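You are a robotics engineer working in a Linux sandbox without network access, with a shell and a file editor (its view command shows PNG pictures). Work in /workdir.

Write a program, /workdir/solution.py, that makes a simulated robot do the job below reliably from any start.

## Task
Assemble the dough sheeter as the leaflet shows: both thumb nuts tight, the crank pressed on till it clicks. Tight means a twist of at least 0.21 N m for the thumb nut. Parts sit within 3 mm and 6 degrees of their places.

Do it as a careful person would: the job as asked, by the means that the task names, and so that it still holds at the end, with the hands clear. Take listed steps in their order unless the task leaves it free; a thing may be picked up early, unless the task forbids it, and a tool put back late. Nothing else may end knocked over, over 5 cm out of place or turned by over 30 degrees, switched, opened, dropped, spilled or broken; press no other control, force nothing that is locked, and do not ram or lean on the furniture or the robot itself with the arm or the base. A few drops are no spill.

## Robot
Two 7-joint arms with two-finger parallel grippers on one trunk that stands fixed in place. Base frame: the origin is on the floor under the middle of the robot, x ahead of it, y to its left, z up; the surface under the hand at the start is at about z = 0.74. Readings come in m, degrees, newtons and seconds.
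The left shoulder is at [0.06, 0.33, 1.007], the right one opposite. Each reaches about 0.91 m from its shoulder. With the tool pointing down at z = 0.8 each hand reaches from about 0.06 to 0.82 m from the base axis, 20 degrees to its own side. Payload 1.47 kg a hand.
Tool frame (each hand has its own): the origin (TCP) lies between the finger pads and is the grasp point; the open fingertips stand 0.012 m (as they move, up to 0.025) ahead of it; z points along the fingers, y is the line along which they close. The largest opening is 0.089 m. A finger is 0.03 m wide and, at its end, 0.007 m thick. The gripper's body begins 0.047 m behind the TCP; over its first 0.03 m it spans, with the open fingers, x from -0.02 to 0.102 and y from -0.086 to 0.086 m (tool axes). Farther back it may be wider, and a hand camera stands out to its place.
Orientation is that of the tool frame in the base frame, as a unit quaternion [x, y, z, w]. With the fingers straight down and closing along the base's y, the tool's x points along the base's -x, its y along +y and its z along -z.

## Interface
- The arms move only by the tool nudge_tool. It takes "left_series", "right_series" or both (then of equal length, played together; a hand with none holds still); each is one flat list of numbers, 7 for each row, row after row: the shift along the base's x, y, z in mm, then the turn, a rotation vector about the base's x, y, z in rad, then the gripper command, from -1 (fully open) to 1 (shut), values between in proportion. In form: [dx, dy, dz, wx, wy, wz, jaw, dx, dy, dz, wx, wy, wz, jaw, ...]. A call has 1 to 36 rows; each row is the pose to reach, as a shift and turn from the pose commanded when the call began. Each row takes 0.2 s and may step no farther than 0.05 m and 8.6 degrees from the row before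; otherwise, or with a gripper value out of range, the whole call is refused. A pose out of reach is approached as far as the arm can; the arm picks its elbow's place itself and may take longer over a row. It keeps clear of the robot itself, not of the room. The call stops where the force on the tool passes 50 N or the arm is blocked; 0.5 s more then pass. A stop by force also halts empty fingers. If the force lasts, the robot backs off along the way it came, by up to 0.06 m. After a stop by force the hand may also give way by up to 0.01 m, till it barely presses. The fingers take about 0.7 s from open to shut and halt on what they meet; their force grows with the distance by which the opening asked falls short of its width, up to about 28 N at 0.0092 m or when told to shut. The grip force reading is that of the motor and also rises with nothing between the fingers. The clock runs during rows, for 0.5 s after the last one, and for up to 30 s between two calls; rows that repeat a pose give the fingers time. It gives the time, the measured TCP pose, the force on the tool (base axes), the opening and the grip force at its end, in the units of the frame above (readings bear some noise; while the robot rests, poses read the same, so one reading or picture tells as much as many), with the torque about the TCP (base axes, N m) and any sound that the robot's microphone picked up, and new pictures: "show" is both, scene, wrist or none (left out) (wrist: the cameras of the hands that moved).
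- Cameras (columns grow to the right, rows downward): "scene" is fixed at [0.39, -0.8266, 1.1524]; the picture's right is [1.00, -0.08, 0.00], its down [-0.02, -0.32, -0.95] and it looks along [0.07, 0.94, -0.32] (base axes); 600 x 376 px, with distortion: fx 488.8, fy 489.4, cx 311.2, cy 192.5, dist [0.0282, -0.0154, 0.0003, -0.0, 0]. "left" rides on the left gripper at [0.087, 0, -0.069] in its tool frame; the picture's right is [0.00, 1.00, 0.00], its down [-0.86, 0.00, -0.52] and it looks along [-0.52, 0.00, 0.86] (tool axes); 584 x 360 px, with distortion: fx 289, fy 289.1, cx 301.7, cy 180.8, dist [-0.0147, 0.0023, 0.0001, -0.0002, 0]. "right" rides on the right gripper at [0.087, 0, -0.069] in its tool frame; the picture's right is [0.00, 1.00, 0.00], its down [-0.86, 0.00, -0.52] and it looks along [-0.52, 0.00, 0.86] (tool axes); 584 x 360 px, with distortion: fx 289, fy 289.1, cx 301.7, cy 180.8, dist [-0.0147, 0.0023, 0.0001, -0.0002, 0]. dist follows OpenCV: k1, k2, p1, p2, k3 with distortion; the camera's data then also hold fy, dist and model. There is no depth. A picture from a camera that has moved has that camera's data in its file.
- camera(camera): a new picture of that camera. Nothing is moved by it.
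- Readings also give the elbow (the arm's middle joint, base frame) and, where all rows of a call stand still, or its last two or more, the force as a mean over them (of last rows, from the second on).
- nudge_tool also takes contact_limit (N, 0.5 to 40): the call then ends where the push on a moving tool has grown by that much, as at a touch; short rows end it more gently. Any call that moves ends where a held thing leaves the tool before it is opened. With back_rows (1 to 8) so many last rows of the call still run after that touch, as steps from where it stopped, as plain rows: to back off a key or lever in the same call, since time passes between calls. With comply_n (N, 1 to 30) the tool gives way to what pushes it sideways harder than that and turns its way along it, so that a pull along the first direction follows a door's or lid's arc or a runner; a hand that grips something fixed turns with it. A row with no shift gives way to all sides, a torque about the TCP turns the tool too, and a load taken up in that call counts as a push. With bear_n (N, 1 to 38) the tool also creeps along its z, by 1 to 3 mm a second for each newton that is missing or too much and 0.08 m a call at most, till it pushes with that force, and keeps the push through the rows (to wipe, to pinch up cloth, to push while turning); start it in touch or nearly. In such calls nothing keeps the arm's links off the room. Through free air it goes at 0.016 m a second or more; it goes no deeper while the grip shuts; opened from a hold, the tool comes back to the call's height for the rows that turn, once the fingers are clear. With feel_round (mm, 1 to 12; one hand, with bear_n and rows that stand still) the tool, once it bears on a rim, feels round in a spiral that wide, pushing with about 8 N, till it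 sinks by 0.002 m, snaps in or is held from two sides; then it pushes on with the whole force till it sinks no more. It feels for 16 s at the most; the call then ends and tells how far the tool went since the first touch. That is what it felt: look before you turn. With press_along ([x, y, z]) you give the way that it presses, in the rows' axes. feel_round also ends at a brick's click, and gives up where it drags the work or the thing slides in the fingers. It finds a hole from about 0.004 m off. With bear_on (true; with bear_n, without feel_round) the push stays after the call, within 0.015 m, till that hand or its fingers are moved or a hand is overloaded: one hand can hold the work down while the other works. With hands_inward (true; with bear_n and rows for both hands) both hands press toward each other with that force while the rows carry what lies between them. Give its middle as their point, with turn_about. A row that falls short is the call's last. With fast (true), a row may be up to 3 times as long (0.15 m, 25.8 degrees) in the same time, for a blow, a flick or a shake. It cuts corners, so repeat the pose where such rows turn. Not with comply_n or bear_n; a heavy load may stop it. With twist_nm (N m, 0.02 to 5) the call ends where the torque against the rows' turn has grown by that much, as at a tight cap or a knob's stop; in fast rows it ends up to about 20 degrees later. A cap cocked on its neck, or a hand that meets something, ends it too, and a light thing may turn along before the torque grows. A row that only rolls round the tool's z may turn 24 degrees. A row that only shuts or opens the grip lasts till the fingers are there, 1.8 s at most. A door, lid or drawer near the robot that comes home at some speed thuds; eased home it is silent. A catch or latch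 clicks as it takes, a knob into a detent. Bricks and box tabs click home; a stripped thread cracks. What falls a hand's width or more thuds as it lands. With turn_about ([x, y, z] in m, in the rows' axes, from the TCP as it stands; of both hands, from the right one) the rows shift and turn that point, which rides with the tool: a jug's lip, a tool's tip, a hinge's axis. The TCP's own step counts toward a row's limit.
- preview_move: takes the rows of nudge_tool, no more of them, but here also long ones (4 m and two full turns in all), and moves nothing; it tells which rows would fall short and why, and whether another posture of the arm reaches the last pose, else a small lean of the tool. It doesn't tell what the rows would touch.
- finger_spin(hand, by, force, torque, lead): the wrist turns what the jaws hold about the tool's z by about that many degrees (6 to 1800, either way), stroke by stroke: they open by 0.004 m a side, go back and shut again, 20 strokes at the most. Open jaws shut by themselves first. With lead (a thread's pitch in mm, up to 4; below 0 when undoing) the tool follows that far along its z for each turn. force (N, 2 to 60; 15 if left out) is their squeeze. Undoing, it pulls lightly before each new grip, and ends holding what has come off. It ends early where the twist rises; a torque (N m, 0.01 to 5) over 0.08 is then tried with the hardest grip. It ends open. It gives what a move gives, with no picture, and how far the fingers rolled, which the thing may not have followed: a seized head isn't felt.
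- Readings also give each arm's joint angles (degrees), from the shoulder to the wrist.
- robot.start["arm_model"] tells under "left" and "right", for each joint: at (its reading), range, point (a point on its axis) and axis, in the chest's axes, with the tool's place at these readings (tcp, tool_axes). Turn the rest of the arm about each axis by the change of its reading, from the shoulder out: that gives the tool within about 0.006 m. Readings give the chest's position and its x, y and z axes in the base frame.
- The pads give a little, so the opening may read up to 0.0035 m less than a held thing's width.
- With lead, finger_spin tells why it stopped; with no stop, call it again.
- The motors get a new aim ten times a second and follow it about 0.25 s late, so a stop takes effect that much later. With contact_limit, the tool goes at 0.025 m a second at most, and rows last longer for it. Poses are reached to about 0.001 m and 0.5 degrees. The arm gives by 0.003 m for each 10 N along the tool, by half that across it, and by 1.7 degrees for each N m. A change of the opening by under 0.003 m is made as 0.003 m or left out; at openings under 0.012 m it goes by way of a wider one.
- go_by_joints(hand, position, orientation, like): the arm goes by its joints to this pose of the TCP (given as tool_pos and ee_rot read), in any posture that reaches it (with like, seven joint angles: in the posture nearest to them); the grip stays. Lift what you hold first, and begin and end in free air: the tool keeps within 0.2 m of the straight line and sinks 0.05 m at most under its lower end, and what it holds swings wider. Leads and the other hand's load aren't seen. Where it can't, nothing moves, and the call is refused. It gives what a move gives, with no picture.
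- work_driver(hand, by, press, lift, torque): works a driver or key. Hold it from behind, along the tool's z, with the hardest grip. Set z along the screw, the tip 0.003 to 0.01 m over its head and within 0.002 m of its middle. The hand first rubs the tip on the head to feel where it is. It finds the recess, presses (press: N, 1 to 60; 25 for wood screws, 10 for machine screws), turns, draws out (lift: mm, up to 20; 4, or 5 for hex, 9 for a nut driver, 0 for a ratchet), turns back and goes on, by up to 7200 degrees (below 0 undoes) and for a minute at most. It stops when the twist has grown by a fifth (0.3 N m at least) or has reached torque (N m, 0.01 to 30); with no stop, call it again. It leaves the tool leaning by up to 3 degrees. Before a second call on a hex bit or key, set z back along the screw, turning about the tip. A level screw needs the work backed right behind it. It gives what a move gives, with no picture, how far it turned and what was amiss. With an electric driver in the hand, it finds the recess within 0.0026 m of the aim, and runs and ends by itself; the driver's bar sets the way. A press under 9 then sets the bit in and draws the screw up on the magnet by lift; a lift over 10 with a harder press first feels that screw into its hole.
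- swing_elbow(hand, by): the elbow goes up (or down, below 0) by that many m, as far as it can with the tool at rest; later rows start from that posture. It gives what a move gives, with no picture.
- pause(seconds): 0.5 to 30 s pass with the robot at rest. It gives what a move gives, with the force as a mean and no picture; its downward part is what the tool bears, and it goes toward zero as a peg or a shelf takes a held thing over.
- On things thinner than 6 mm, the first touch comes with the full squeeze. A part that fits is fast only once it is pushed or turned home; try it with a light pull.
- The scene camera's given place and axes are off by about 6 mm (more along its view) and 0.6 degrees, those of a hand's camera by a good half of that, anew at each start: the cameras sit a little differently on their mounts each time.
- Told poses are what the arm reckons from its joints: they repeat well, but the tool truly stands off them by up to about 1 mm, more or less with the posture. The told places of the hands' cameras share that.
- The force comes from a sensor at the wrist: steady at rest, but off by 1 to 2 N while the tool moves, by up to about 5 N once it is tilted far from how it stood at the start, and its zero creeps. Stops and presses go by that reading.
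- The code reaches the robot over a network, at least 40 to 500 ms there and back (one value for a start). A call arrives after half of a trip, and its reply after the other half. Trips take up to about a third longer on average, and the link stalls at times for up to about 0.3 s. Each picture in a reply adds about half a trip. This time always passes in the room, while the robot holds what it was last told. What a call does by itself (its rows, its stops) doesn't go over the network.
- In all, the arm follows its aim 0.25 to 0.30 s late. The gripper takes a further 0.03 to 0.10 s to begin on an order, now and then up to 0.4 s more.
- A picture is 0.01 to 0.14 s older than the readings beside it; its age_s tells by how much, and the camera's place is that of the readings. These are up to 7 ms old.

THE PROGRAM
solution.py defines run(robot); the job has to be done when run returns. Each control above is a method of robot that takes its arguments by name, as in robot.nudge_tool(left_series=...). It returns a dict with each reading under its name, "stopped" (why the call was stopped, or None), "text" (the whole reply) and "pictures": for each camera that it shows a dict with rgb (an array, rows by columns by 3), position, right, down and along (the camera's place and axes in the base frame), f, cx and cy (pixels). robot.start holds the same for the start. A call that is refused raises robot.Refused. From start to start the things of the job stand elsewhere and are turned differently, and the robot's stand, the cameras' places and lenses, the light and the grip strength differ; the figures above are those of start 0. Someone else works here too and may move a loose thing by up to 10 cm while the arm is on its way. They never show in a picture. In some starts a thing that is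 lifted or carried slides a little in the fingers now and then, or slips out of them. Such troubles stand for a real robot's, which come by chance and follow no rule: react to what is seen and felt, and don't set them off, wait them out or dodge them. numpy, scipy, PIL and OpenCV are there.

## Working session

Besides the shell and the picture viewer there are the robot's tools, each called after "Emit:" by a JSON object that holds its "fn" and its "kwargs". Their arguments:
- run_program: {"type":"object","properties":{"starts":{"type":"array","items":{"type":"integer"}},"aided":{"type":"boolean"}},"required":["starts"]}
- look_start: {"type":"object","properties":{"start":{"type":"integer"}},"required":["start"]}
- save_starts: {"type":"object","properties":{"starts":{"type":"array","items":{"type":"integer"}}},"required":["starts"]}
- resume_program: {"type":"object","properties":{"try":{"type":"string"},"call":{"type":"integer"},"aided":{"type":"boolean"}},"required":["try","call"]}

Start 0 reads:
t: 0.0
left_tool_pos: [0.3558, 0.3689, 1.117]
left_ee_rot: [0.001, 1.0, 0.0, 0.0]
left_force: [0.0, 0.0, 0.0]
left_ft_torque: [0.0, 0.0, 0.0]
left_grip_width: 0.089
left_gripper_force: 0.1
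left_joint angles: [-47.5, -39.1, 25.3, 121.9, 15.7, 94.2, 153.7]
left_elbow: [-0.0229, 0.2058, 1.2641]
right_tool_pos: [0.4625, -0.0241, 1.0983]
right_ee_rot: [0.0, 1.0, 0.0, 0.0]
right_force: [0.0, 0.0, 0.0]
right_ft_torque: [0.0, 0.0, 0.0]
right_grip_width: 0.089
right_gripper_force: 0.2
right_joint angles: [26.5, 6.0, 11.6, 88.4, -1.2, 85.7, -141.9]
right_elbow: [0.128, -0.2839, 1.2929]
chest position: [-0.0, 0.0001, 1.0068]
chest axes: [[1.0, 0.0, 0.0], [0.0, 1.0, 0.0], [0.0, 0.0, 1.0]]
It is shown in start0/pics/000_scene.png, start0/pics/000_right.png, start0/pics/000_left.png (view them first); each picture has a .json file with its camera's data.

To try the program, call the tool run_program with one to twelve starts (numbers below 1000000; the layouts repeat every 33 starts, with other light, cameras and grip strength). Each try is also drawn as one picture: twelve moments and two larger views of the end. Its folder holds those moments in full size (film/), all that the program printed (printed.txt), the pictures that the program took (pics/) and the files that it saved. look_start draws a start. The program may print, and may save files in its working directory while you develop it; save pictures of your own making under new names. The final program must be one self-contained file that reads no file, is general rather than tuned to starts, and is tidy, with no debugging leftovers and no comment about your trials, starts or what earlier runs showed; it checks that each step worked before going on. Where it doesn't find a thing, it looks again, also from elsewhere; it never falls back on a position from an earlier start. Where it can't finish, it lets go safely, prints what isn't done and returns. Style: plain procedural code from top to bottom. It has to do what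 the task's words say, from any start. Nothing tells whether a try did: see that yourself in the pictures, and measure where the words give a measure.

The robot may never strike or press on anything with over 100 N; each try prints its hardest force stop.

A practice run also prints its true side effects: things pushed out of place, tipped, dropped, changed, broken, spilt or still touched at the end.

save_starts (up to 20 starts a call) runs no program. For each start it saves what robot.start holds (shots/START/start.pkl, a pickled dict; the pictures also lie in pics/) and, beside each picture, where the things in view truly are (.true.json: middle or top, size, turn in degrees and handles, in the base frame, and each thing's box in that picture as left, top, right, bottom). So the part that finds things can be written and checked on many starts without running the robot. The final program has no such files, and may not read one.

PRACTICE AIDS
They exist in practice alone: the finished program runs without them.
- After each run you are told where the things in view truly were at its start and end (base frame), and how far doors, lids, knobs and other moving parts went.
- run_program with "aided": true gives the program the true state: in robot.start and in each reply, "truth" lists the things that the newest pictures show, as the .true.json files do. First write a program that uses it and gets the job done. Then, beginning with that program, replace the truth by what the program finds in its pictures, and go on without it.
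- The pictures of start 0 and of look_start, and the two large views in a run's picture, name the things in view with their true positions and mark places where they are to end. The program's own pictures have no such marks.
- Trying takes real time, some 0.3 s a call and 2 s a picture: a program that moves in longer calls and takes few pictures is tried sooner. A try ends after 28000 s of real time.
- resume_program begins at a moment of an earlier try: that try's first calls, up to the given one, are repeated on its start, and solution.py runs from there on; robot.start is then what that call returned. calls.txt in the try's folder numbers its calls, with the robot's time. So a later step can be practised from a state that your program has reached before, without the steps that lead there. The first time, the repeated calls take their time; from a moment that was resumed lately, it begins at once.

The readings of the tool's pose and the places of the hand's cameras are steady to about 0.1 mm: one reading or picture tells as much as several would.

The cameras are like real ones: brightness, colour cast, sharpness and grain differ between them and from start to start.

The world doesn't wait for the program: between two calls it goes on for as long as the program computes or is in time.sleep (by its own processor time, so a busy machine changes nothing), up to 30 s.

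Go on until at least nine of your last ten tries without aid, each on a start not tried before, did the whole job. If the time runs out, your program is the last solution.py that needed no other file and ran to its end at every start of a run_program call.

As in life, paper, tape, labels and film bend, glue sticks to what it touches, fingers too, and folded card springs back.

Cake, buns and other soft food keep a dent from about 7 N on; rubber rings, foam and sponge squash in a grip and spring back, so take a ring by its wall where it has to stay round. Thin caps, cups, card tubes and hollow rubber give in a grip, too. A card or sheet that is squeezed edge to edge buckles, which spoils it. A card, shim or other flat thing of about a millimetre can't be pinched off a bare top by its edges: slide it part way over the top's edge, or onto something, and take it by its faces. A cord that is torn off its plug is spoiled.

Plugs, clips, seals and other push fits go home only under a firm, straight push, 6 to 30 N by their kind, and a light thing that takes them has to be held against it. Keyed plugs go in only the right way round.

```bash
cd /workdir; ls -laR . | head -50; cat start0/pics/*.json; nproc; python3 -c "import cv2, scipy, numpy; print(cv2.__version__, scipy.__version__, numpy.__version__)"
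```

```text
.:
total 16
drwxr-xr-x  4 agent agent 4096 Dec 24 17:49 .
drwxr-xr-x 22 root  root  4096 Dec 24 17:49 ..
drwxr-xr-x  2 agent agent 4096 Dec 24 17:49 pics
drwxr-xr-x  3 agent agent 4096 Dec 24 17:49 start0

./pics:
total 8
drwxr-xr-x 2 agent agent 4096 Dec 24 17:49 .
drwxr-xr-x 4 agent agent 4096 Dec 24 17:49 ..

./start0:
total 12
drwxr-xr-x 3 agent agent 4096 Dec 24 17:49 .
drwxr-xr-x 4 agent agent 4096 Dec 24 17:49 ..
drwxr-xr-x 2 agent agent 4096 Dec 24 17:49 pics

./start0/pics:
total 912
drwxr-xr-x 2 agent agent   4096 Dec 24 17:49 .
drwxr-xr-x 3 agent agent   4096 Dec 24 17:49 ..
-rw-r--r-- 1 agent agent    274 Jan  1  1970 000_left.json
-rw-r--r-- 1 agent agent 295108 Jan  1  1970 000_left.png
-rw-r--r-- 1 agent agent    276 Jan  1  1970 000_right.json
-rw-r--r-- 1 agent agent 265604 Jan  1  1970 000_right.png
-rw-r--r-- 1 agent agent    272 Jan  1  1970 000_scene.json
-rw-r--r-- 1 agent agent 346996 Jan  1  1970 000_scene.png
{"position": [0.2681, 0.3697, 1.1852], "right": [0.0019, 1.0, -0.0011], "down": [0.8555, -0.001, 0.5178], "along": [0.5178, -0.002, -0.8555], "f": 289.0, "cx": 301.7, "cy": 180.8, "fy": 289.1, "dist": [-0.0147, 0.0023, 0.0001, -0.0002, 0], "model": "radial", "age_s": 0.019}{"position": [0.3757, -0.0227, 1.1673], "right": [0.0002, 1.0, -0.0003], "down": [0.8553, 0.0001, 0.5182], "along": [0.5182, -0.0004, -0.8553], "f": 289.0, "cx": 301.7, "cy": 180.8, "fy": 289.1, "dist": [-0.0147, 0.0023, 0.0001, -0.0002, 0], "model": "radial", "age_s": 0.017}{"position": [0.39, -0.8266, 1.1524], "right": [0.9971, -0.0759, 0.0], "down": [-0.0243, -0.3187, -0.9476], "along": [0.072, 0.9448, -0.3196], "f": 488.8, "cx": 311.2, "cy": 192.5, "fy": 489.4, "dist": [0.0282, -0.0154, 0.0003, -0.0, 0], "model": "radial", "age_s": 0.024}2
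4.12.0 1.16.1 2.3.5
```

View /workdir/start0/pics/000_scene.png

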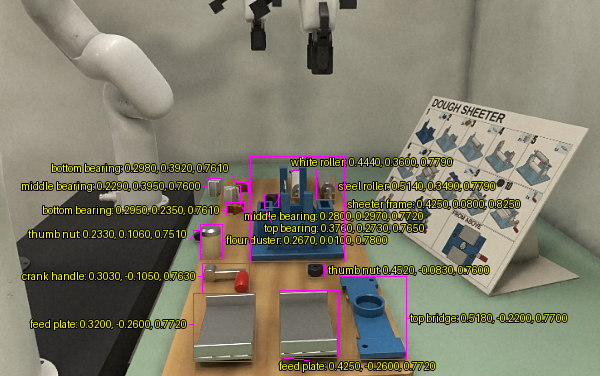

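View /workdir/start0/pics/000_right.png

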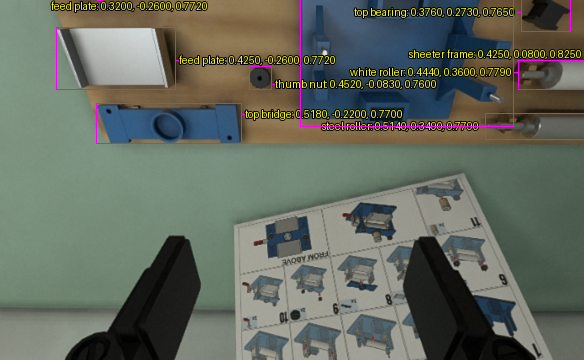

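View /workdir/start0/pics/000_left.png

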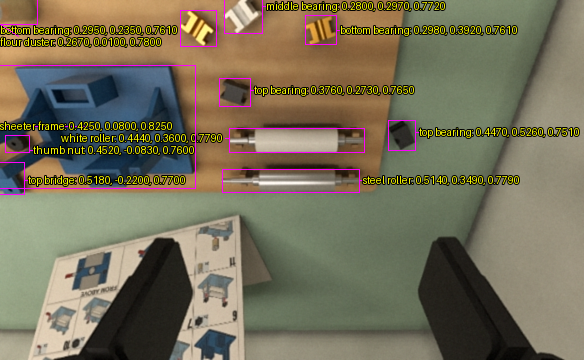

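Emit:
{"fn": "save_starts", "kwargs": {"starts": [0,1,2,3,4,5,6,7,8,9,10,11,12,13,14,15,16,17,18,19]}}

```text
shots/0: start.pkl, pics/000_scene.true.json, pics/000_right.true.json, pics/000_left.true.json
shots/1: start.pkl, pics/000_scene.true.json, pics/000_right.true.json, pics/000_left.true.json
shots/2: start.pkl, pics/000_scene.true.json, pics/000_right.true.json, pics/000_left.true.json
shots/3: start.pkl, pics/000_scene.true.json, pics/000_right.true.json, pics/000_left.true.json
shots/4: start.pkl, pics/000_scene.true.json, pics/000_right.true.json, pics/000_left.true.json
shots/5: start.pkl, pics/000_scene.true.json, pics/000_right.true.json, pics/000_left.true.json
shots/6: start.pkl, pics/000_scene.true.json, pics/000_right.true.json, pics/000_left.true.json
shots/7: start.pkl, pics/000_scene.true.json, pics/000_right.true.json, pics/000_left.true.json
shots/8: start.pkl, pics/000_scene.true.json, pics/000_right.true.json, pics/000_left.true.json
shots/9: start.pkl, pics/000_scene.true.json, pics/000_right.true.json, pics/000_left.true.json
shots/10: start.pkl, pics/000_scene.true.json, pics/000_right.true.json, pics/000_left.true.json
shots/11: start.pkl, pics/000_scene.true.json, pics/000_right.true.json, pics/000_left.true.json
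shots/12: start.pkl, pics/000_scene.true.json, pics/000_right.true.json, pics/000_left.true.json
shots/13: start.pkl, pics/000_scene.true.json, pics/000_right.true.json, pics/000_left.true.json
shots/14: start.pkl, pics/000_scene.true.json, pics/000_right.true.json, pics/000_left.true.json
shots/15: start.pkl, pics/000_scene.true.json, pics/000_right.true.json, pics/000_left.true.json
shots/16: start.pkl, pics/000_scene.true.json, pics/000_right.true.json, pics/000_left.true.json
shots/17: start.pkl, pics/000_scene.true.json, pics/000_right.true.json, pics/000_left.true.json
shots/18: start.pkl, pics/000_scene.true.json, pics/000_right.true.json, pics/000_left.true.json
shots/19: start.pkl, pics/000_scene.true.json, pics/000_right.true.json, pics/000_left.true.json
```

```bash
cd /workdir; ls shots/0 shots/0/pics; cat shots/0/pics/000_scene.true.json; echo; cat shots/0/pics/000_left.true.json; python3 -c "
import pickle
d=pickle.load(open('shots/0/start.pkl','rb'))
for k,v in d.items():
    if k=='pictures':
        for c in v: print(c, {a:(b if a!='rgb' else b.shape) for a,b in v[c].items()})
    else: print(k, v)
"
```

```text
shots/0:
pics
start.pkl

shots/0/pics:
000_left.json
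000_left.png
000_left.true.json
000_right.json
000_right.png
000_right.true.json
000_scene.json
000_scene.png
000_scene.true.json
{"time_s": 0.0, "things": [{"name": "bottom bearing", "centre": [0.298, 0.392, 0.761], "size": [0.023, 0.034, 0.018], "yaw": -162.0, "tilt": 0, "foot_top_z": [0.752, 0.77], "box": [235, 182, 248, 193]}, {"name": "bottom bearing", "centre": [0.295, 0.235, 0.761], "size": [0.023, 0.034, 0.018], "yaw": 139.0, "tilt": 0, "foot_top_z": [0.752, 0.77], "box": [226, 202, 244, 215]}, {"name": "middle bearing", "centre": [0.28, 0.297, 0.772], "size": [0.023, 0.034, 0.04], "yaw": -145.0, "tilt": 0, "foot_top_z": [0.752, 0.792], "box": [223, 185, 240, 205]}, {"name": "middle bearing", "centre": [0.229, 0.395, 0.76], "size": [0.023, 0.034, 0.04], "yaw": 164.0, "tilt": 0, "foot_top_z": [0.74, 0.78], "box": [207, 178, 221, 197]}, {"name": "top bearing", "centre": [0.376, 0.273, 0.765], "size": [0.023, 0.034, 0.025], "yaw": -20.0, "tilt": 0, "foot_top_z": [0.752, 0.777], "box": [264, 193, 278, 207]}, {"name": "top bearing", "centre": [0.447, 0.526, 0.751], "size": [0.023, 0.034, 0.025], "yaw": 122.0, "tilt": 90, "foot_top_z": [0.74, 0.763]}, {"name": "white roller", "centre": [0.444, 0.36, 0.779], "size": [0.036, 0.036, 0.2], "yaw": 0.0, "tilt": 90, "foot_top_z": [0.758, 0.8], "box": [291, 170, 299, 197]}, {"name": "steel roller", "centre": [0.514, 0.349, 0.779], "size": [0.036, 0.036, 0.222], "yaw": 0.0, "tilt": 90, "foot_top_z": [0.758, 0.8], "box": [316, 169, 335, 199]}, {"name": "feed plate", "centre": [0.425, -0.26, 0.772], "size": [0.12, 0.07, 0.036], "yaw": -90.0, "tilt": 0, "foot_top_z": [0.754, 0.79], "box": [279, 290, 338, 357]}, {"name": "feed plate", "centre": [0.32, -0.26, 0.772], "size": [0.12, 0.07, 0.036], "yaw": -90.0, "tilt": 0, "foot_top_z":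 [0.754, 0.79], "box": [193, 293, 255, 361]}, {"name": "top bridge", "centre": [0.518, -0.22, 0.77], "size": [0.2, 0.058, 0.021], "yaw": -90.0, "tilt": 0, "foot_top_z": [0.76, 0.781], "box": [339, 276, 406, 359]}, {"name": "flour duster", "centre": [0.267, 0.01, 0.78], "size": [0.037, 0.037, 0.057], "yaw": -123.0, "tilt": 0, "foot_top_z": [0.752, 0.809], "box": [200, 224, 222, 259]}, {"name": "thumb nut", "centre": [0.452, -0.083, 0.76], "size": [0.028, 0.028, 0.017], "yaw": -100.0, "tilt": 0, "foot_top_z": [0.752, 0.769], "box": [307, 263, 324, 277]}, {"name": "thumb nut", "centre": [0.233, 0.106, 0.751], "size": [0.028, 0.028, 0.017], "yaw": 110.0, "tilt": 26, "foot_top_z": [0.735, 0.767], "box": [193, 230, 201, 241]}, {"name": "crank handle", "centre": [0.303, -0.105, 0.763], "size": [0.077, 0.022, 0.07], "yaw": 0.0, "tilt": 90, "foot_top_z": [0.752, 0.774], "box": [202, 263, 249, 293]}, {"name": "sheeter frame", "centre": [0.425, 0.08, 0.825], "size": [0.216, 0.17, 0.147], "yaw": -90.0, "tilt": 0, "foot_top_z": [0.752, 0.899], "box": [250, 156, 344, 261]}]}
{"time_s": 0.0, "things": [{"name": "bottom bearing", "centre": [0.298, 0.392, 0.761], "size": [0.023, 0.034, 0.018], "yaw": -162.0, "tilt": 0, "foot_top_z": [0.752, 0.77], "box": [305, 15, 336, 44]}, {"name": "bottom bearing", "centre": [0.295, 0.235, 0.761], "size": [0.023, 0.034, 0.018], "yaw": 139.0, "tilt": 0, "foot_top_z": [0.752, 0.77], "box": [180, 10, 216, 46]}, {"name": "middle bearing", "centre": [0.28, 0.297, 0.772], "size": [0.023, 0.034, 0.04], "yaw": -145.0, "tilt": 0, "foot_top_z": [0.752, 0.792], "box": [224, -4, 262, 33]}, {"name": "middle bearing", "centre": [0.229, 0.395, 0.76], "size": [0.023, 0.034, 0.04], "yaw": 164.0, "tilt": 0, "foot_top_z": [0.74, 0.78]}, {"name": "top bearing", "centre":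 [0.376, 0.273, 0.765], "size": [0.023, 0.034, 0.025], "yaw": -20.0, "tilt": 0, "foot_top_z": [0.752, 0.777], "box": [219, 78, 250, 106]}, {"name": "top bearing", "centre": [0.447, 0.526, 0.751], "size": [0.023, 0.034, 0.025], "yaw": 122.0, "tilt": 90, "foot_top_z": [0.74, 0.763], "box": [388, 120, 415, 150]}, {"name": "white roller", "centre": [0.444, 0.36, 0.779], "size": [0.036, 0.036, 0.2], "yaw": 0.0, "tilt": 90, "foot_top_z": [0.758, 0.8], "box": [229, 128, 364, 152]}, {"name": "steel roller", "centre": [0.514, 0.349, 0.779], "size": [0.036, 0.036, 0.222], "yaw": 0.0, "tilt": 90, "foot_top_z": [0.758, 0.8], "box": [222, 169, 359, 192]}, {"name": "feed plate", "centre": [0.425, -0.26, 0.772], "size": [0.12, 0.07, 0.036], "yaw": -90.0, "tilt": 0, "foot_top_z": [0.754, 0.79]}, {"name": "feed plate", "centre": [0.32, -0.26, 0.772], "size": [0.12, 0.07, 0.036], "yaw": -90.0, "tilt": 0, "foot_top_z": [0.754, 0.79]}, {"name": "top bridge", "centre": [0.518, -0.22, 0.77], "size": [0.2, 0.058, 0.021], "yaw": -90.0, "tilt": 0, "foot_top_z": [0.76, 0.781], "box": [-2, 162, 24, 194]}, {"name": "flour duster", "centre": [0.267, 0.01, 0.78], "size": [0.037, 0.037, 0.057], "yaw": -123.0, "tilt": 0, "foot_top_z": [0.752, 0.809], "box": [-1, -6, 37, 24]}, {"name": "thumb nut", "centre": [0.452, -0.083, 0.76], "size": [0.028, 0.028, 0.017], "yaw": -100.0, "tilt": 0, "foot_top_z": [0.752, 0.769], "box": [5, 135, 29, 152]}, {"name": "thumb nut", "centre": [0.233, 0.106, 0.751], "size": [0.028, 0.028, 0.017], "yaw": 110.0, "tilt": 26, "foot_top_z": [0.735, 0.767]}, {"name": "crank handle", "centre": [0.303, -0.105, 0.763], "size": [0.077, 0.022, 0.07], "yaw": 0.0, "tilt": 90, "foot_top_z": [0.752, 0.774]}, {"name": "sheeter frame", "centre": [0.425, 0.08, 0.825], "size": [0.216, 0.17,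 0.147], "yaw": -90.0, "tilt": 0, "foot_top_z": [0.752, 0.899], "box": [-2, 65, 195, 188]}]}stopped None
text t: 0.0
left_tool_pos: [0.3558, 0.3689, 1.117]
left_ee_rot: [0.001, 1.0, 0.0, 0.0]
left_force: [0.0, 0.0, 0.0]
left_ft_torque: [0.0, 0.0, 0.0]
left_grip_width: 0.089
left_gripper_force: 0.1
left_joint angles: [-47.5, -39.1, 25.3, 121.9, 15.7, 94.2, 153.7]
left_elbow: [-0.0229, 0.2058, 1.2641]
right_tool_pos: [0.4625, -0.0241, 1.0983]
right_ee_rot: [0.0, 1.0, 0.0, 0.0]
right_force: [0.0, 0.0, 0.0]
right_ft_torque: [0.0, 0.0, 0.0]
right_grip_width: 0.089
right_gripper_force: 0.2
right_joint angles: [26.5, 6.0, 11.6, 88.4, -1.2, 85.7, -141.9]
right_elbow: [0.128, -0.2839, 1.2929]
chest position: [-0.0, 0.0001, 1.0068]
chest axes: [[1.0, 0.0, 0.0], [0.0, 1.0, 0.0], [0.0, 0.0, 1.0]]
t 0.0
left_tool_pos [0.3558, 0.3689, 1.117]
left_ee_rot [0.001, 1.0, 0.0, 0.0]
left_force [0.0, 0.0, 0.0]
left_ft_torque [0.0, 0.0, 0.0]
left_grip_width 0.089
left_gripper_force 0.1
left_joint angles [-47.5, -39.1, 25.3, 121.9, 15.7, 94.2, 153.7]
left_elbow [-0.0229, 0.2058, 1.2641]
right_tool_pos [0.4625, -0.0241, 1.0983]
right_ee_rot [0.0, 1.0, 0.0, 0.0]
right_force [0.0, 0.0, 0.0]
right_ft_torque [0.0, 0.0, 0.0]
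right_grip_width 0.089
right_gripper_force 0.2
right_joint angles [26.5, 6.0, 11.6, 88.4, -1.2, 85.7, -141.9]
right_elbow [0.128, -0.2839, 1.2929]
chest position [-0.0, 0.0001, 1.0068]
chest axes [[1.0, 0.0, 0.0], [0.0, 1.0, 0.0], [0.0, 0.0, 1.0]]
scene {'position': array([ 0.39  , -0.8266,  1.1524]), 'right': array([ 0.9971, -0.0759,  0.    ]), 'down': array([-0.0243, -0.3187, -0.9476]), 'along': array([ 0.072 ,  0.9448, -0.3196]), 'f': 488.8, 'cx': 311.2, 'cy': 192.5, 'fy': 489.4, 'dist': array([ 0.0282, -0.0154,  0.0003, -0.    ,  0.    ]), 'model': 'radial', 'age_s': 0.024, 'rgb': (376, 600, 3)}
right {'position': array([ 0.3757, -0.0227,  1.1673]), 'right': array([ 2.e-04,  1.e+00, -3.e-04]), 'down': array([8.553e-01, 1.000e-04, 5.182e-01]), 'along': array([ 5.182e-01, -4.000e-04, -8.553e-01]), 'f': 289.0, 'cx': 301.7, 'cy': 180.8, 'fy': 289.1, 'dist': array([-0.0147,  0.0023,  0.0001, -0.0002,  0.    ]), 'model': 'radial', 'age_s': 0.017, 'rgb': (360, 584, 3)}
left {'position': array([0.2681, 0.3697, 1.1852]), 'right': array([ 0.0019,  1.    , -0.0011]), 'down': array([ 0.8555, -0.001 ,  0.5178]), 'along': array([ 0.5178, -0.002 , -0.8555]), 'f': 289.0, 'cx': 301.7, 'cy': 180.8, 'fy': 289.1, 'dist': array([-0.0147,  0.0023,  0.0001, -0.0002,  0.    ]), 'model': 'radial', 'age_s': 0.019, 'rgb': (360, 584, 3)}
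arm_model {'left': {'at': [-47.55, -39.08, 25.33, 121.95, 15.72, 94.19, 153.73], 'range': [[-175.0, 175.0], [-116.0, 118.0], [-175.0, 175.0], [-3.0, 181.0], [-175.0, 175.0], [-95.0, 178.0], [-175.0, 175.0]], 'point': [[0.06, 0.33, 0.0], [0.06, 0.33, 0.0], [-0.0647, 0.1937, 0.2275], [-0.0232, 0.2057, 0.2574], [0.2877, 0.3354, 0.3567], [0.2877, 0.3354, 0.3567], [0.3558, 0.3689, 0.2597]], 'axis': [[0.0, 0.0, -1.0], [-0.7379, 0.675, 0.0], [0.4255, 0.4651, -0.7763], [-0.4428, 0.8551, 0.2697], [-0.8949, -0.4404, -0.0727], [-0.4415, 0.8972, -0.0006], [0.0001, 0.0007, 1.0]], 'slides': [False, False, False, False, False, False, False], 'tcp': [0.3558, 0.3688, 0.1099], 'tool_axes': [[-1.0, 0.0013, 0.0001], [0.0013, 1.0, -0.0007], [-0.0001, -0.0007, -1.0]]}, 'right': {'at': [26.53, 5.99, 11.56, 88.38, -1.22, 85.74, -141.91], 'range': [[-175.0, 175.0], [-116.0, 118.0], [-175.0, 175.0], [-3.0, 181.0], [-175.0, 175.0], [-95.0, 178.0], [-175.0, 175.0]], 'point': [[0.06, -0.33, 0.0], [0.06, -0.33, 0.0], [0.0873, -0.3163, 0.2914], [0.1284, -0.2841, 0.286], [0.4026, -0.071, 0.338], [0.4026, -0.071, 0.338], [0.4625, -0.0241, 0.241]], 'axis': [[0.0, 0.0, 1.0], [-0.4467, 0.8947, 0.0], [0.0933, 0.0466, 0.9945], [-0.616, 0.7875, 0.0209], [0.7846, 0.6156, -0.074], [-0.6173, 0.7867, -0.0003], [0.0004, 0.0, -1.0]], 'slides': [False, False, False, False, False, False, False], 'tcp': [0.4625, -0.0241, 0.0912], 'tool_axes': [[-1.0, -0.0005, -0.0004], [-0.0005, 1.0, 0.0], [0.0004, 0.0, -1.0]]}}
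```

Emit:
{"fn": "save_starts", "kwargs": {"starts": [20,21,22,23,24,25,26,27,28,29,30,31,32]}}

```text
shots/20: start.pkl, pics/000_scene.true.json, pics/000_right.true.json, pics/000_left.true.json
shots/21: start.pkl, pics/000_scene.true.json, pics/000_right.true.json, pics/000_left.true.json
shots/22: start.pkl, pics/000_scene.true.json, pics/000_right.true.json, pics/000_left.true.json
shots/23: start.pkl, pics/000_scene.true.json, pics/000_right.true.json, pics/000_left.true.json
shots/24: start.pkl, pics/000_scene.true.json, pics/000_right.true.json, pics/000_left.true.json
shots/25: start.pkl, pics/000_scene.true.json, pics/000_right.true.json, pics/000_left.true.json
shots/26: start.pkl, pics/000_scene.true.json, pics/000_right.true.json, pics/000_left.true.json
shots/27: start.pkl, pics/000_scene.true.json, pics/000_right.true.json, pics/000_left.true.json
shots/28: start.pkl, pics/000_scene.true.json, pics/000_right.true.json, pics/000_left.true.json
shots/29: start.pkl, pics/000_scene.true.json, pics/000_right.true.json, pics/000_left.true.json
shots/30: start.pkl, pics/000_scene.true.json, pics/000_right.true.json, pics/000_left.true.json
shots/31: start.pkl, pics/000_scene.true.json, pics/000_right.true.json, pics/000_left.true.json
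shots/32: start.pkl, pics/000_scene.true.json, pics/000_right.true.json, pics/000_left.true.json
```

```bash
cd /workdir; mkdir -p tmp; cat > tmp/mont.py <<'E'
import pickle, cv2, numpy as np
for g in range(3):
    ims=[]
    for s in range(g*12,min(33,g*12+12)):
        d=pickle.load(open(f'shots/{s}/start.pkl','rb'))
        im=cv2.resize(d['scene']['rgb'][:,:,::-1],(600,376)).copy()
        cv2.putText(im,str(s),(5,25),0,1,(0,0,255),2)
        ims.append(im)
    while len(ims)<12: ims.append(np.zeros_like(ims[0]))
    cv2.imwrite(f'tmp/m{g}.png',np.vstack([np.hstack(ims[i*3:i*3+3]) for i in range(4)]))
E
python3 tmp/mont.py
python3 - <<'E'
import json,pickle
for s in range(33):
    t=json.load(open(f'/workdir/shots/{s}/pics/000_scene.true.json'))['things']
    d=pickle.load(open(f'/workdir/shots/{s}/start.pkl','rb'))
    if s<8:
      print('---',s,d['left_tool_pos'],d['right_tool_pos'],d['chest position'],d['scene']['position'],d['scene']['rgb'].shape,d['left']['rgb'].shape,d['left']['f'])
      for x in t: print('  ',x['name'],x['centre'],x['size'],x['yaw'],x['tilt'],x['foot_top_z'])
E
```

```text
Traceback (most recent call last):
  File "/workdir/tmp/mont.py", line 6, in <module>
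    im=cv2.resize(d['scene']['rgb'][:,:,::-1],(600,376)).copy()
                  ~^^^^^^^^^
KeyError: 'scene'
Traceback (most recent call last):
  File "<stdin>", line 6, in <module>
KeyError: 'scene'
```

View /workdir/tmp/m0.png

```text
The path /workdir/tmp/m0.png does not exist. Please provide a valid path.
```

```bash
cd /workdir; sed -i "s/d\['scene'\]/d['pictures']['scene']/" tmp/mont.py
python3 tmp/mont.py
python3 - <<'E'
import json,pickle
for s in range(33):
    t=json.load(open(f'/workdir/shots/{s}/pics/000_scene.true.json'))['things']
    d=pickle.load(open(f'/workdir/shots/{s}/start.pkl','rb'))
    p=d['pictures']
    if s<5:
      print('---',s,d['left_tool_pos'],d['right_tool_pos'],d['chest position'],p['scene']['position'],p['scene']['rgb'].shape,p['left']['rgb'].shape,p['left']['f'])
      for x in t: print('  ',x['name'],x['centre'],x['size'],x['yaw'],x['tilt'],x['foot_top_z'])
E
```

```text
--- 0 [0.3558, 0.3689, 1.117] [0.4625, -0.0241, 1.0983] [-0.0, 0.0001, 1.0068] [ 0.39   -0.8266  1.1524] (376, 600, 3) (360, 584, 3) 289.0
   bottom bearing [0.298, 0.392, 0.761] [0.023, 0.034, 0.018] -162.0 0 [0.752, 0.77]
   bottom bearing [0.295, 0.235, 0.761] [0.023, 0.034, 0.018] 139.0 0 [0.752, 0.77]
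   middle bearing [0.28, 0.297, 0.772] [0.023, 0.034, 0.04] -145.0 0 [0.752, 0.792]
   middle bearing [0.229, 0.395, 0.76] [0.023, 0.034, 0.04] 164.0 0 [0.74, 0.78]
   top bearing [0.376, 0.273, 0.765] [0.023, 0.034, 0.025] -20.0 0 [0.752, 0.777]
   top bearing [0.447, 0.526, 0.751] [0.023, 0.034, 0.025] 122.0 90 [0.74, 0.763]
   white roller [0.444, 0.36, 0.779] [0.036, 0.036, 0.2] 0.0 90 [0.758, 0.8]
   steel roller [0.514, 0.349, 0.779] [0.036, 0.036, 0.222] 0.0 90 [0.758, 0.8]
   feed plate [0.425, -0.26, 0.772] [0.12, 0.07, 0.036] -90.0 0 [0.754, 0.79]
   feed plate [0.32, -0.26, 0.772] [0.12, 0.07, 0.036] -90.0 0 [0.754, 0.79]
   top bridge [0.518, -0.22, 0.77] [0.2, 0.058, 0.021] -90.0 0 [0.76, 0.781]
   flour duster [0.267, 0.01, 0.78] [0.037, 0.037, 0.057] -123.0 0 [0.752, 0.809]
   thumb nut [0.452, -0.083, 0.76] [0.028, 0.028, 0.017] -100.0 0 [0.752, 0.769]
   thumb nut [0.233, 0.106, 0.751] [0.028, 0.028, 0.017] 110.0 26 [0.735, 0.767]
   crank handle [0.303, -0.105, 0.763] [0.077, 0.022, 0.07] 0.0 90 [0.752, 0.774]
   sheeter frame [0.425, 0.08, 0.825] [0.216, 0.17, 0.147] -90.0 0 [0.752, 0.899]
--- 1 [0.4715, 0.35, 1.0617] [0.547, -0.038, 1.0426] [0.0001, -0.0, 1.0069] [ 0.1535 -0.8608  1.2084] (376, 600, 3) (360, 584, 3) 289.0
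   bottom bearing [0.287, 0.181, 0.761] [0.023, 0.034, 0.018] 3.0 0 [0.752, 0.77]
   bottom bearing [0.291, 0.43, 0.761] [0.023, 0.034, 0.018] 139.0 0 [0.752, 0.77]
   middle bearing [0.224, 0.297, 0.757] [0.023, 0.034, 0.04] -83.0 90 [0.74, 0.774]
   middle bearing [0.405, 0.176, 0.772] [0.023, 0.034, 0.04] -103.0 0 [0.752, 0.792]
   top bearing [0.574, 0.255, 0.753] [0.023, 0.034, 0.025] 176.0 0 [0.74, 0.765]
   top bearing [0.253, 0.346, 0.765] [0.023, 0.034, 0.025] 0.0 0 [0.752, 0.777]
   white roller [0.444, 0.31, 0.779] [0.036, 0.036, 0.2] 0.0 90 [0.758, 0.8]
   steel roller [0.514, 0.299, 0.779] [0.036, 0.036, 0.222] 0.0 90 [0.758, 0.8]
   feed plate [0.419, -0.375, 0.771] [0.12, 0.07, 0.036] 88.0 2 [0.75, 0.791]
   feed plate [0.32, -0.31, 0.772] [0.12, 0.07, 0.036] -90.0 0 [0.754, 0.79]
   top bridge [0.518, -0.27, 0.77] [0.2, 0.058, 0.021] -90.0 0 [0.76, 0.781]
   flour duster [0.273, -0.014, 0.78] [0.037, 0.037, 0.057] 61.0 0 [0.752, 0.809]
   thumb nut [0.338, 0.236, 0.76] [0.028, 0.028, 0.017] -106.0 0 [0.752, 0.769]
   thumb nut [0.308, 0.058, 0.76] [0.028, 0.028, 0.017] -143.0 0 [0.752, 0.769]
   crank handle [0.303, -0.155, 0.763] [0.077, 0.022, 0.07] 0.0 90 [0.752, 0.774]
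   leaflet [0.737, -0.077, 0.873] [0.42, 0.193, 0.265] -91.0 0 [0.74, 1.005]
--- 2 [0.3949, 0.2406, 1.0426] [0.4376, -0.1532, 1.0472] [-0.0001, 0.0, 1.007] [ 0.1206 -0.9154  1.1544] (376, 600, 3) (360, 584, 3) 289.0
   bottom bearing [0.323, 0.168, 0.751] [0.023, 0.034, 0.018] -158.0 90 [0.74, 0.763]
   bottom bearing [0.38, 0.275, 0.761] [0.023, 0.034, 0.018] -100.0 0 [0.752, 0.77]
   middle bearing [0.479, 0.185, 0.772] [0.023, 0.034, 0.04] 178.0 0 [0.752, 0.792]
   middle bearing [0.5, 0.125, 0.772] [0.023, 0.034, 0.04] 13.0 0 [0.752, 0.792]
   top bearing [0.461, 0.302, 0.765] [0.023, 0.034, 0.025] -23.0 0 [0.752, 0.777]
   top bearing [0.484, 0.407, 0.759] [0.023, 0.034, 0.025] 177.0 30 [0.74, 0.779]
   white roller [0.544, 0.26, 0.779] [0.036, 0.036, 0.2] 0.0 90 [0.758, 0.8]
   steel roller [0.614, 0.249, 0.779] [0.036, 0.036, 0.222] 0.0 90 [0.758, 0.8]
   feed plate [0.525, -0.36, 0.772] [0.12, 0.07, 0.036] -90.0 0 [0.754, 0.79]
   feed plate [0.423, -0.423, 0.771] [0.12, 0.07, 0.036] 105.0 2 [0.75, 0.791]
   top bridge [0.618, -0.32, 0.77] [0.2, 0.058, 0.021] -90.0 0 [0.76, 0.781]
   flour duster [0.36, -0.126, 0.78] [0.037, 0.037, 0.057] 85.0 0 [0.752, 0.809]
   thumb nut [0.412, 0.162, 0.76] [0.028, 0.028, 0.017] 72.0 0 [0.752, 0.769]
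   thumb nut [0.347, 0.06, 0.76] [0.028, 0.028, 0.017] -2.0 0 [0.752, 0.769]
   crank handle [0.403, -0.205, 0.763] [0.077, 0.022, 0.07] 0.0 90 [0.752, 0.774]
   sheeter frame [0.525, -0.02, 0.825] [0.216, 0.17, 0.147] -90.0 0 [0.752, 0.899]
--- 3 [0.3759, 0.2701, 1.0816] [0.4972, -0.082, 1.0528] [0.0001, 0.0, 1.0071] [ 0.0017 -0.8766  1.1057] (376, 600, 3) (360, 584, 3) 289.0
   bottom bearing [0.383, 0.376, 0.757] [0.023, 0.034, 0.018] -113.0 25 [0.74, 0.773]
   bottom bearing [0.509, 0.257, 0.761] [0.023, 0.034, 0.018] 146.0 0 [0.752, 0.77]
   middle bearing [0.588, 0.424, 0.765] [0.023, 0.034, 0.04] -14.0 22 [0.74, 0.79]
   middle bearing [0.488, 0.427, 0.751] [0.023, 0.034, 0.04] 52.0 90 [0.74, 0.763]
   top bearing [0.537, 0.416, 0.759] [0.023, 0.034, 0.025] 176.0 26 [0.74, 0.778]
   top bearing [0.449, 0.17, 0.765] [0.023, 0.034, 0.025] 8.0 0 [0.752, 0.777]
   white roller [0.594, 0.26, 0.779] [0.036, 0.036, 0.2] 0.0 90 [0.758, 0.8]
   steel roller [0.664, 0.249, 0.779] [0.036, 0.036, 0.222] 0.0 90 [0.758, 0.8]
   feed plate [0.575, -0.36, 0.772] [0.12, 0.07, 0.036] -90.0 0 [0.754, 0.79]
   feed plate [0.452, -0.432, 0.77] [0.12, 0.07, 0.036] 25.0 2 [0.75, 0.79]
   top bridge [0.668, -0.32, 0.77] [0.2, 0.058, 0.021] -90.0 0 [0.76, 0.781]
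   flour duster [0.636, -0.168, 0.78] [0.037, 0.037, 0.057] 95.0 0 [0.752, 0.809]
   thumb nut [0.385, 0.079, 0.753] [0.028, 0.028, 0.017] 101.0 54 [0.734, 0.772]
   thumb nut [0.725, -0.135, 0.748] [0.028, 0.028, 0.017] -169.0 0 [0.74, 0.757]
   crank handle [0.453, -0.205, 0.763] [0.077, 0.022, 0.07] 0.0 90 [0.752, 0.774]
   sheeter frame [0.575, -0.02, 0.825] [0.216, 0.17, 0.147] -90.0 0 [0.752, 0.899]
--- 4 [0.3649, 0.1424, 1.1031] [0.369, -0.1333, 1.0824] [0.0, 0.0, 1.007] [ 0.2965 -0.9633  1.2209] (376, 600, 3) (360, 584, 3) 289.0
   bottom bearing [0.682, 0.16, 0.751] [0.023, 0.034, 0.018] -37.0 90 [0.74, 0.763]
   bottom bearing [0.363, 0.347, 0.761] [0.023, 0.034, 0.018] 54.0 0 [0.752, 0.77]
   middle bearing [0.469, 0.395, 0.751] [0.023, 0.034, 0.04] -71.0 90 [0.74, 0.763]
   middle bearing [0.41, 0.241, 0.772] [0.023, 0.034, 0.04] -104.0 0 [0.752, 0.792]
   top bearing [0.353, 0.001, 0.765] [0.023, 0.034, 0.025] 65.0 0 [0.752, 0.777]
   top bearing [0.457, 0.127, 0.765] [0.023, 0.034, 0.025] -16.0 0 [0.752, 0.777]
   white roller [0.544, 0.21, 0.779] [0.036, 0.036, 0.2] 0.0 90 [0.758, 0.8]
   steel roller [0.614, 0.199, 0.779] [0.036, 0.036, 0.222] 0.0 90 [0.758, 0.8]
   feed plate [0.525, -0.41, 0.772] [0.12, 0.07, 0.036] -90.0 0 [0.754, 0.79]
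   feed plate [0.412, -0.458, 0.77] [0.12, 0.07, 0.036] 2.0 5 [0.75, 0.791]
   top bridge [0.618, -0.37, 0.77] [0.2, 0.058, 0.021] -90.0 0 [0.76, 0.781]
   flour duster [0.392, -0.175, 0.78] [0.037, 0.037, 0.057] 136.0 0 [0.752, 0.809]
   thumb nut [0.388, 0.056, 0.76] [0.028, 0.028, 0.017] -74.0 0 [0.752, 0.769]
   thumb nut [0.391, 0.116, 0.76] [0.028, 0.028, 0.017] 45.0 0 [0.752, 0.769]
   crank handle [0.403, -0.255, 0.763] [0.077, 0.022, 0.07] 0.0 90 [0.752, 0.774]
   sheeter frame [0.525, -0.07, 0.825] [0.216, 0.17, 0.147] -90.0 0 [0.752, 0.899]
```

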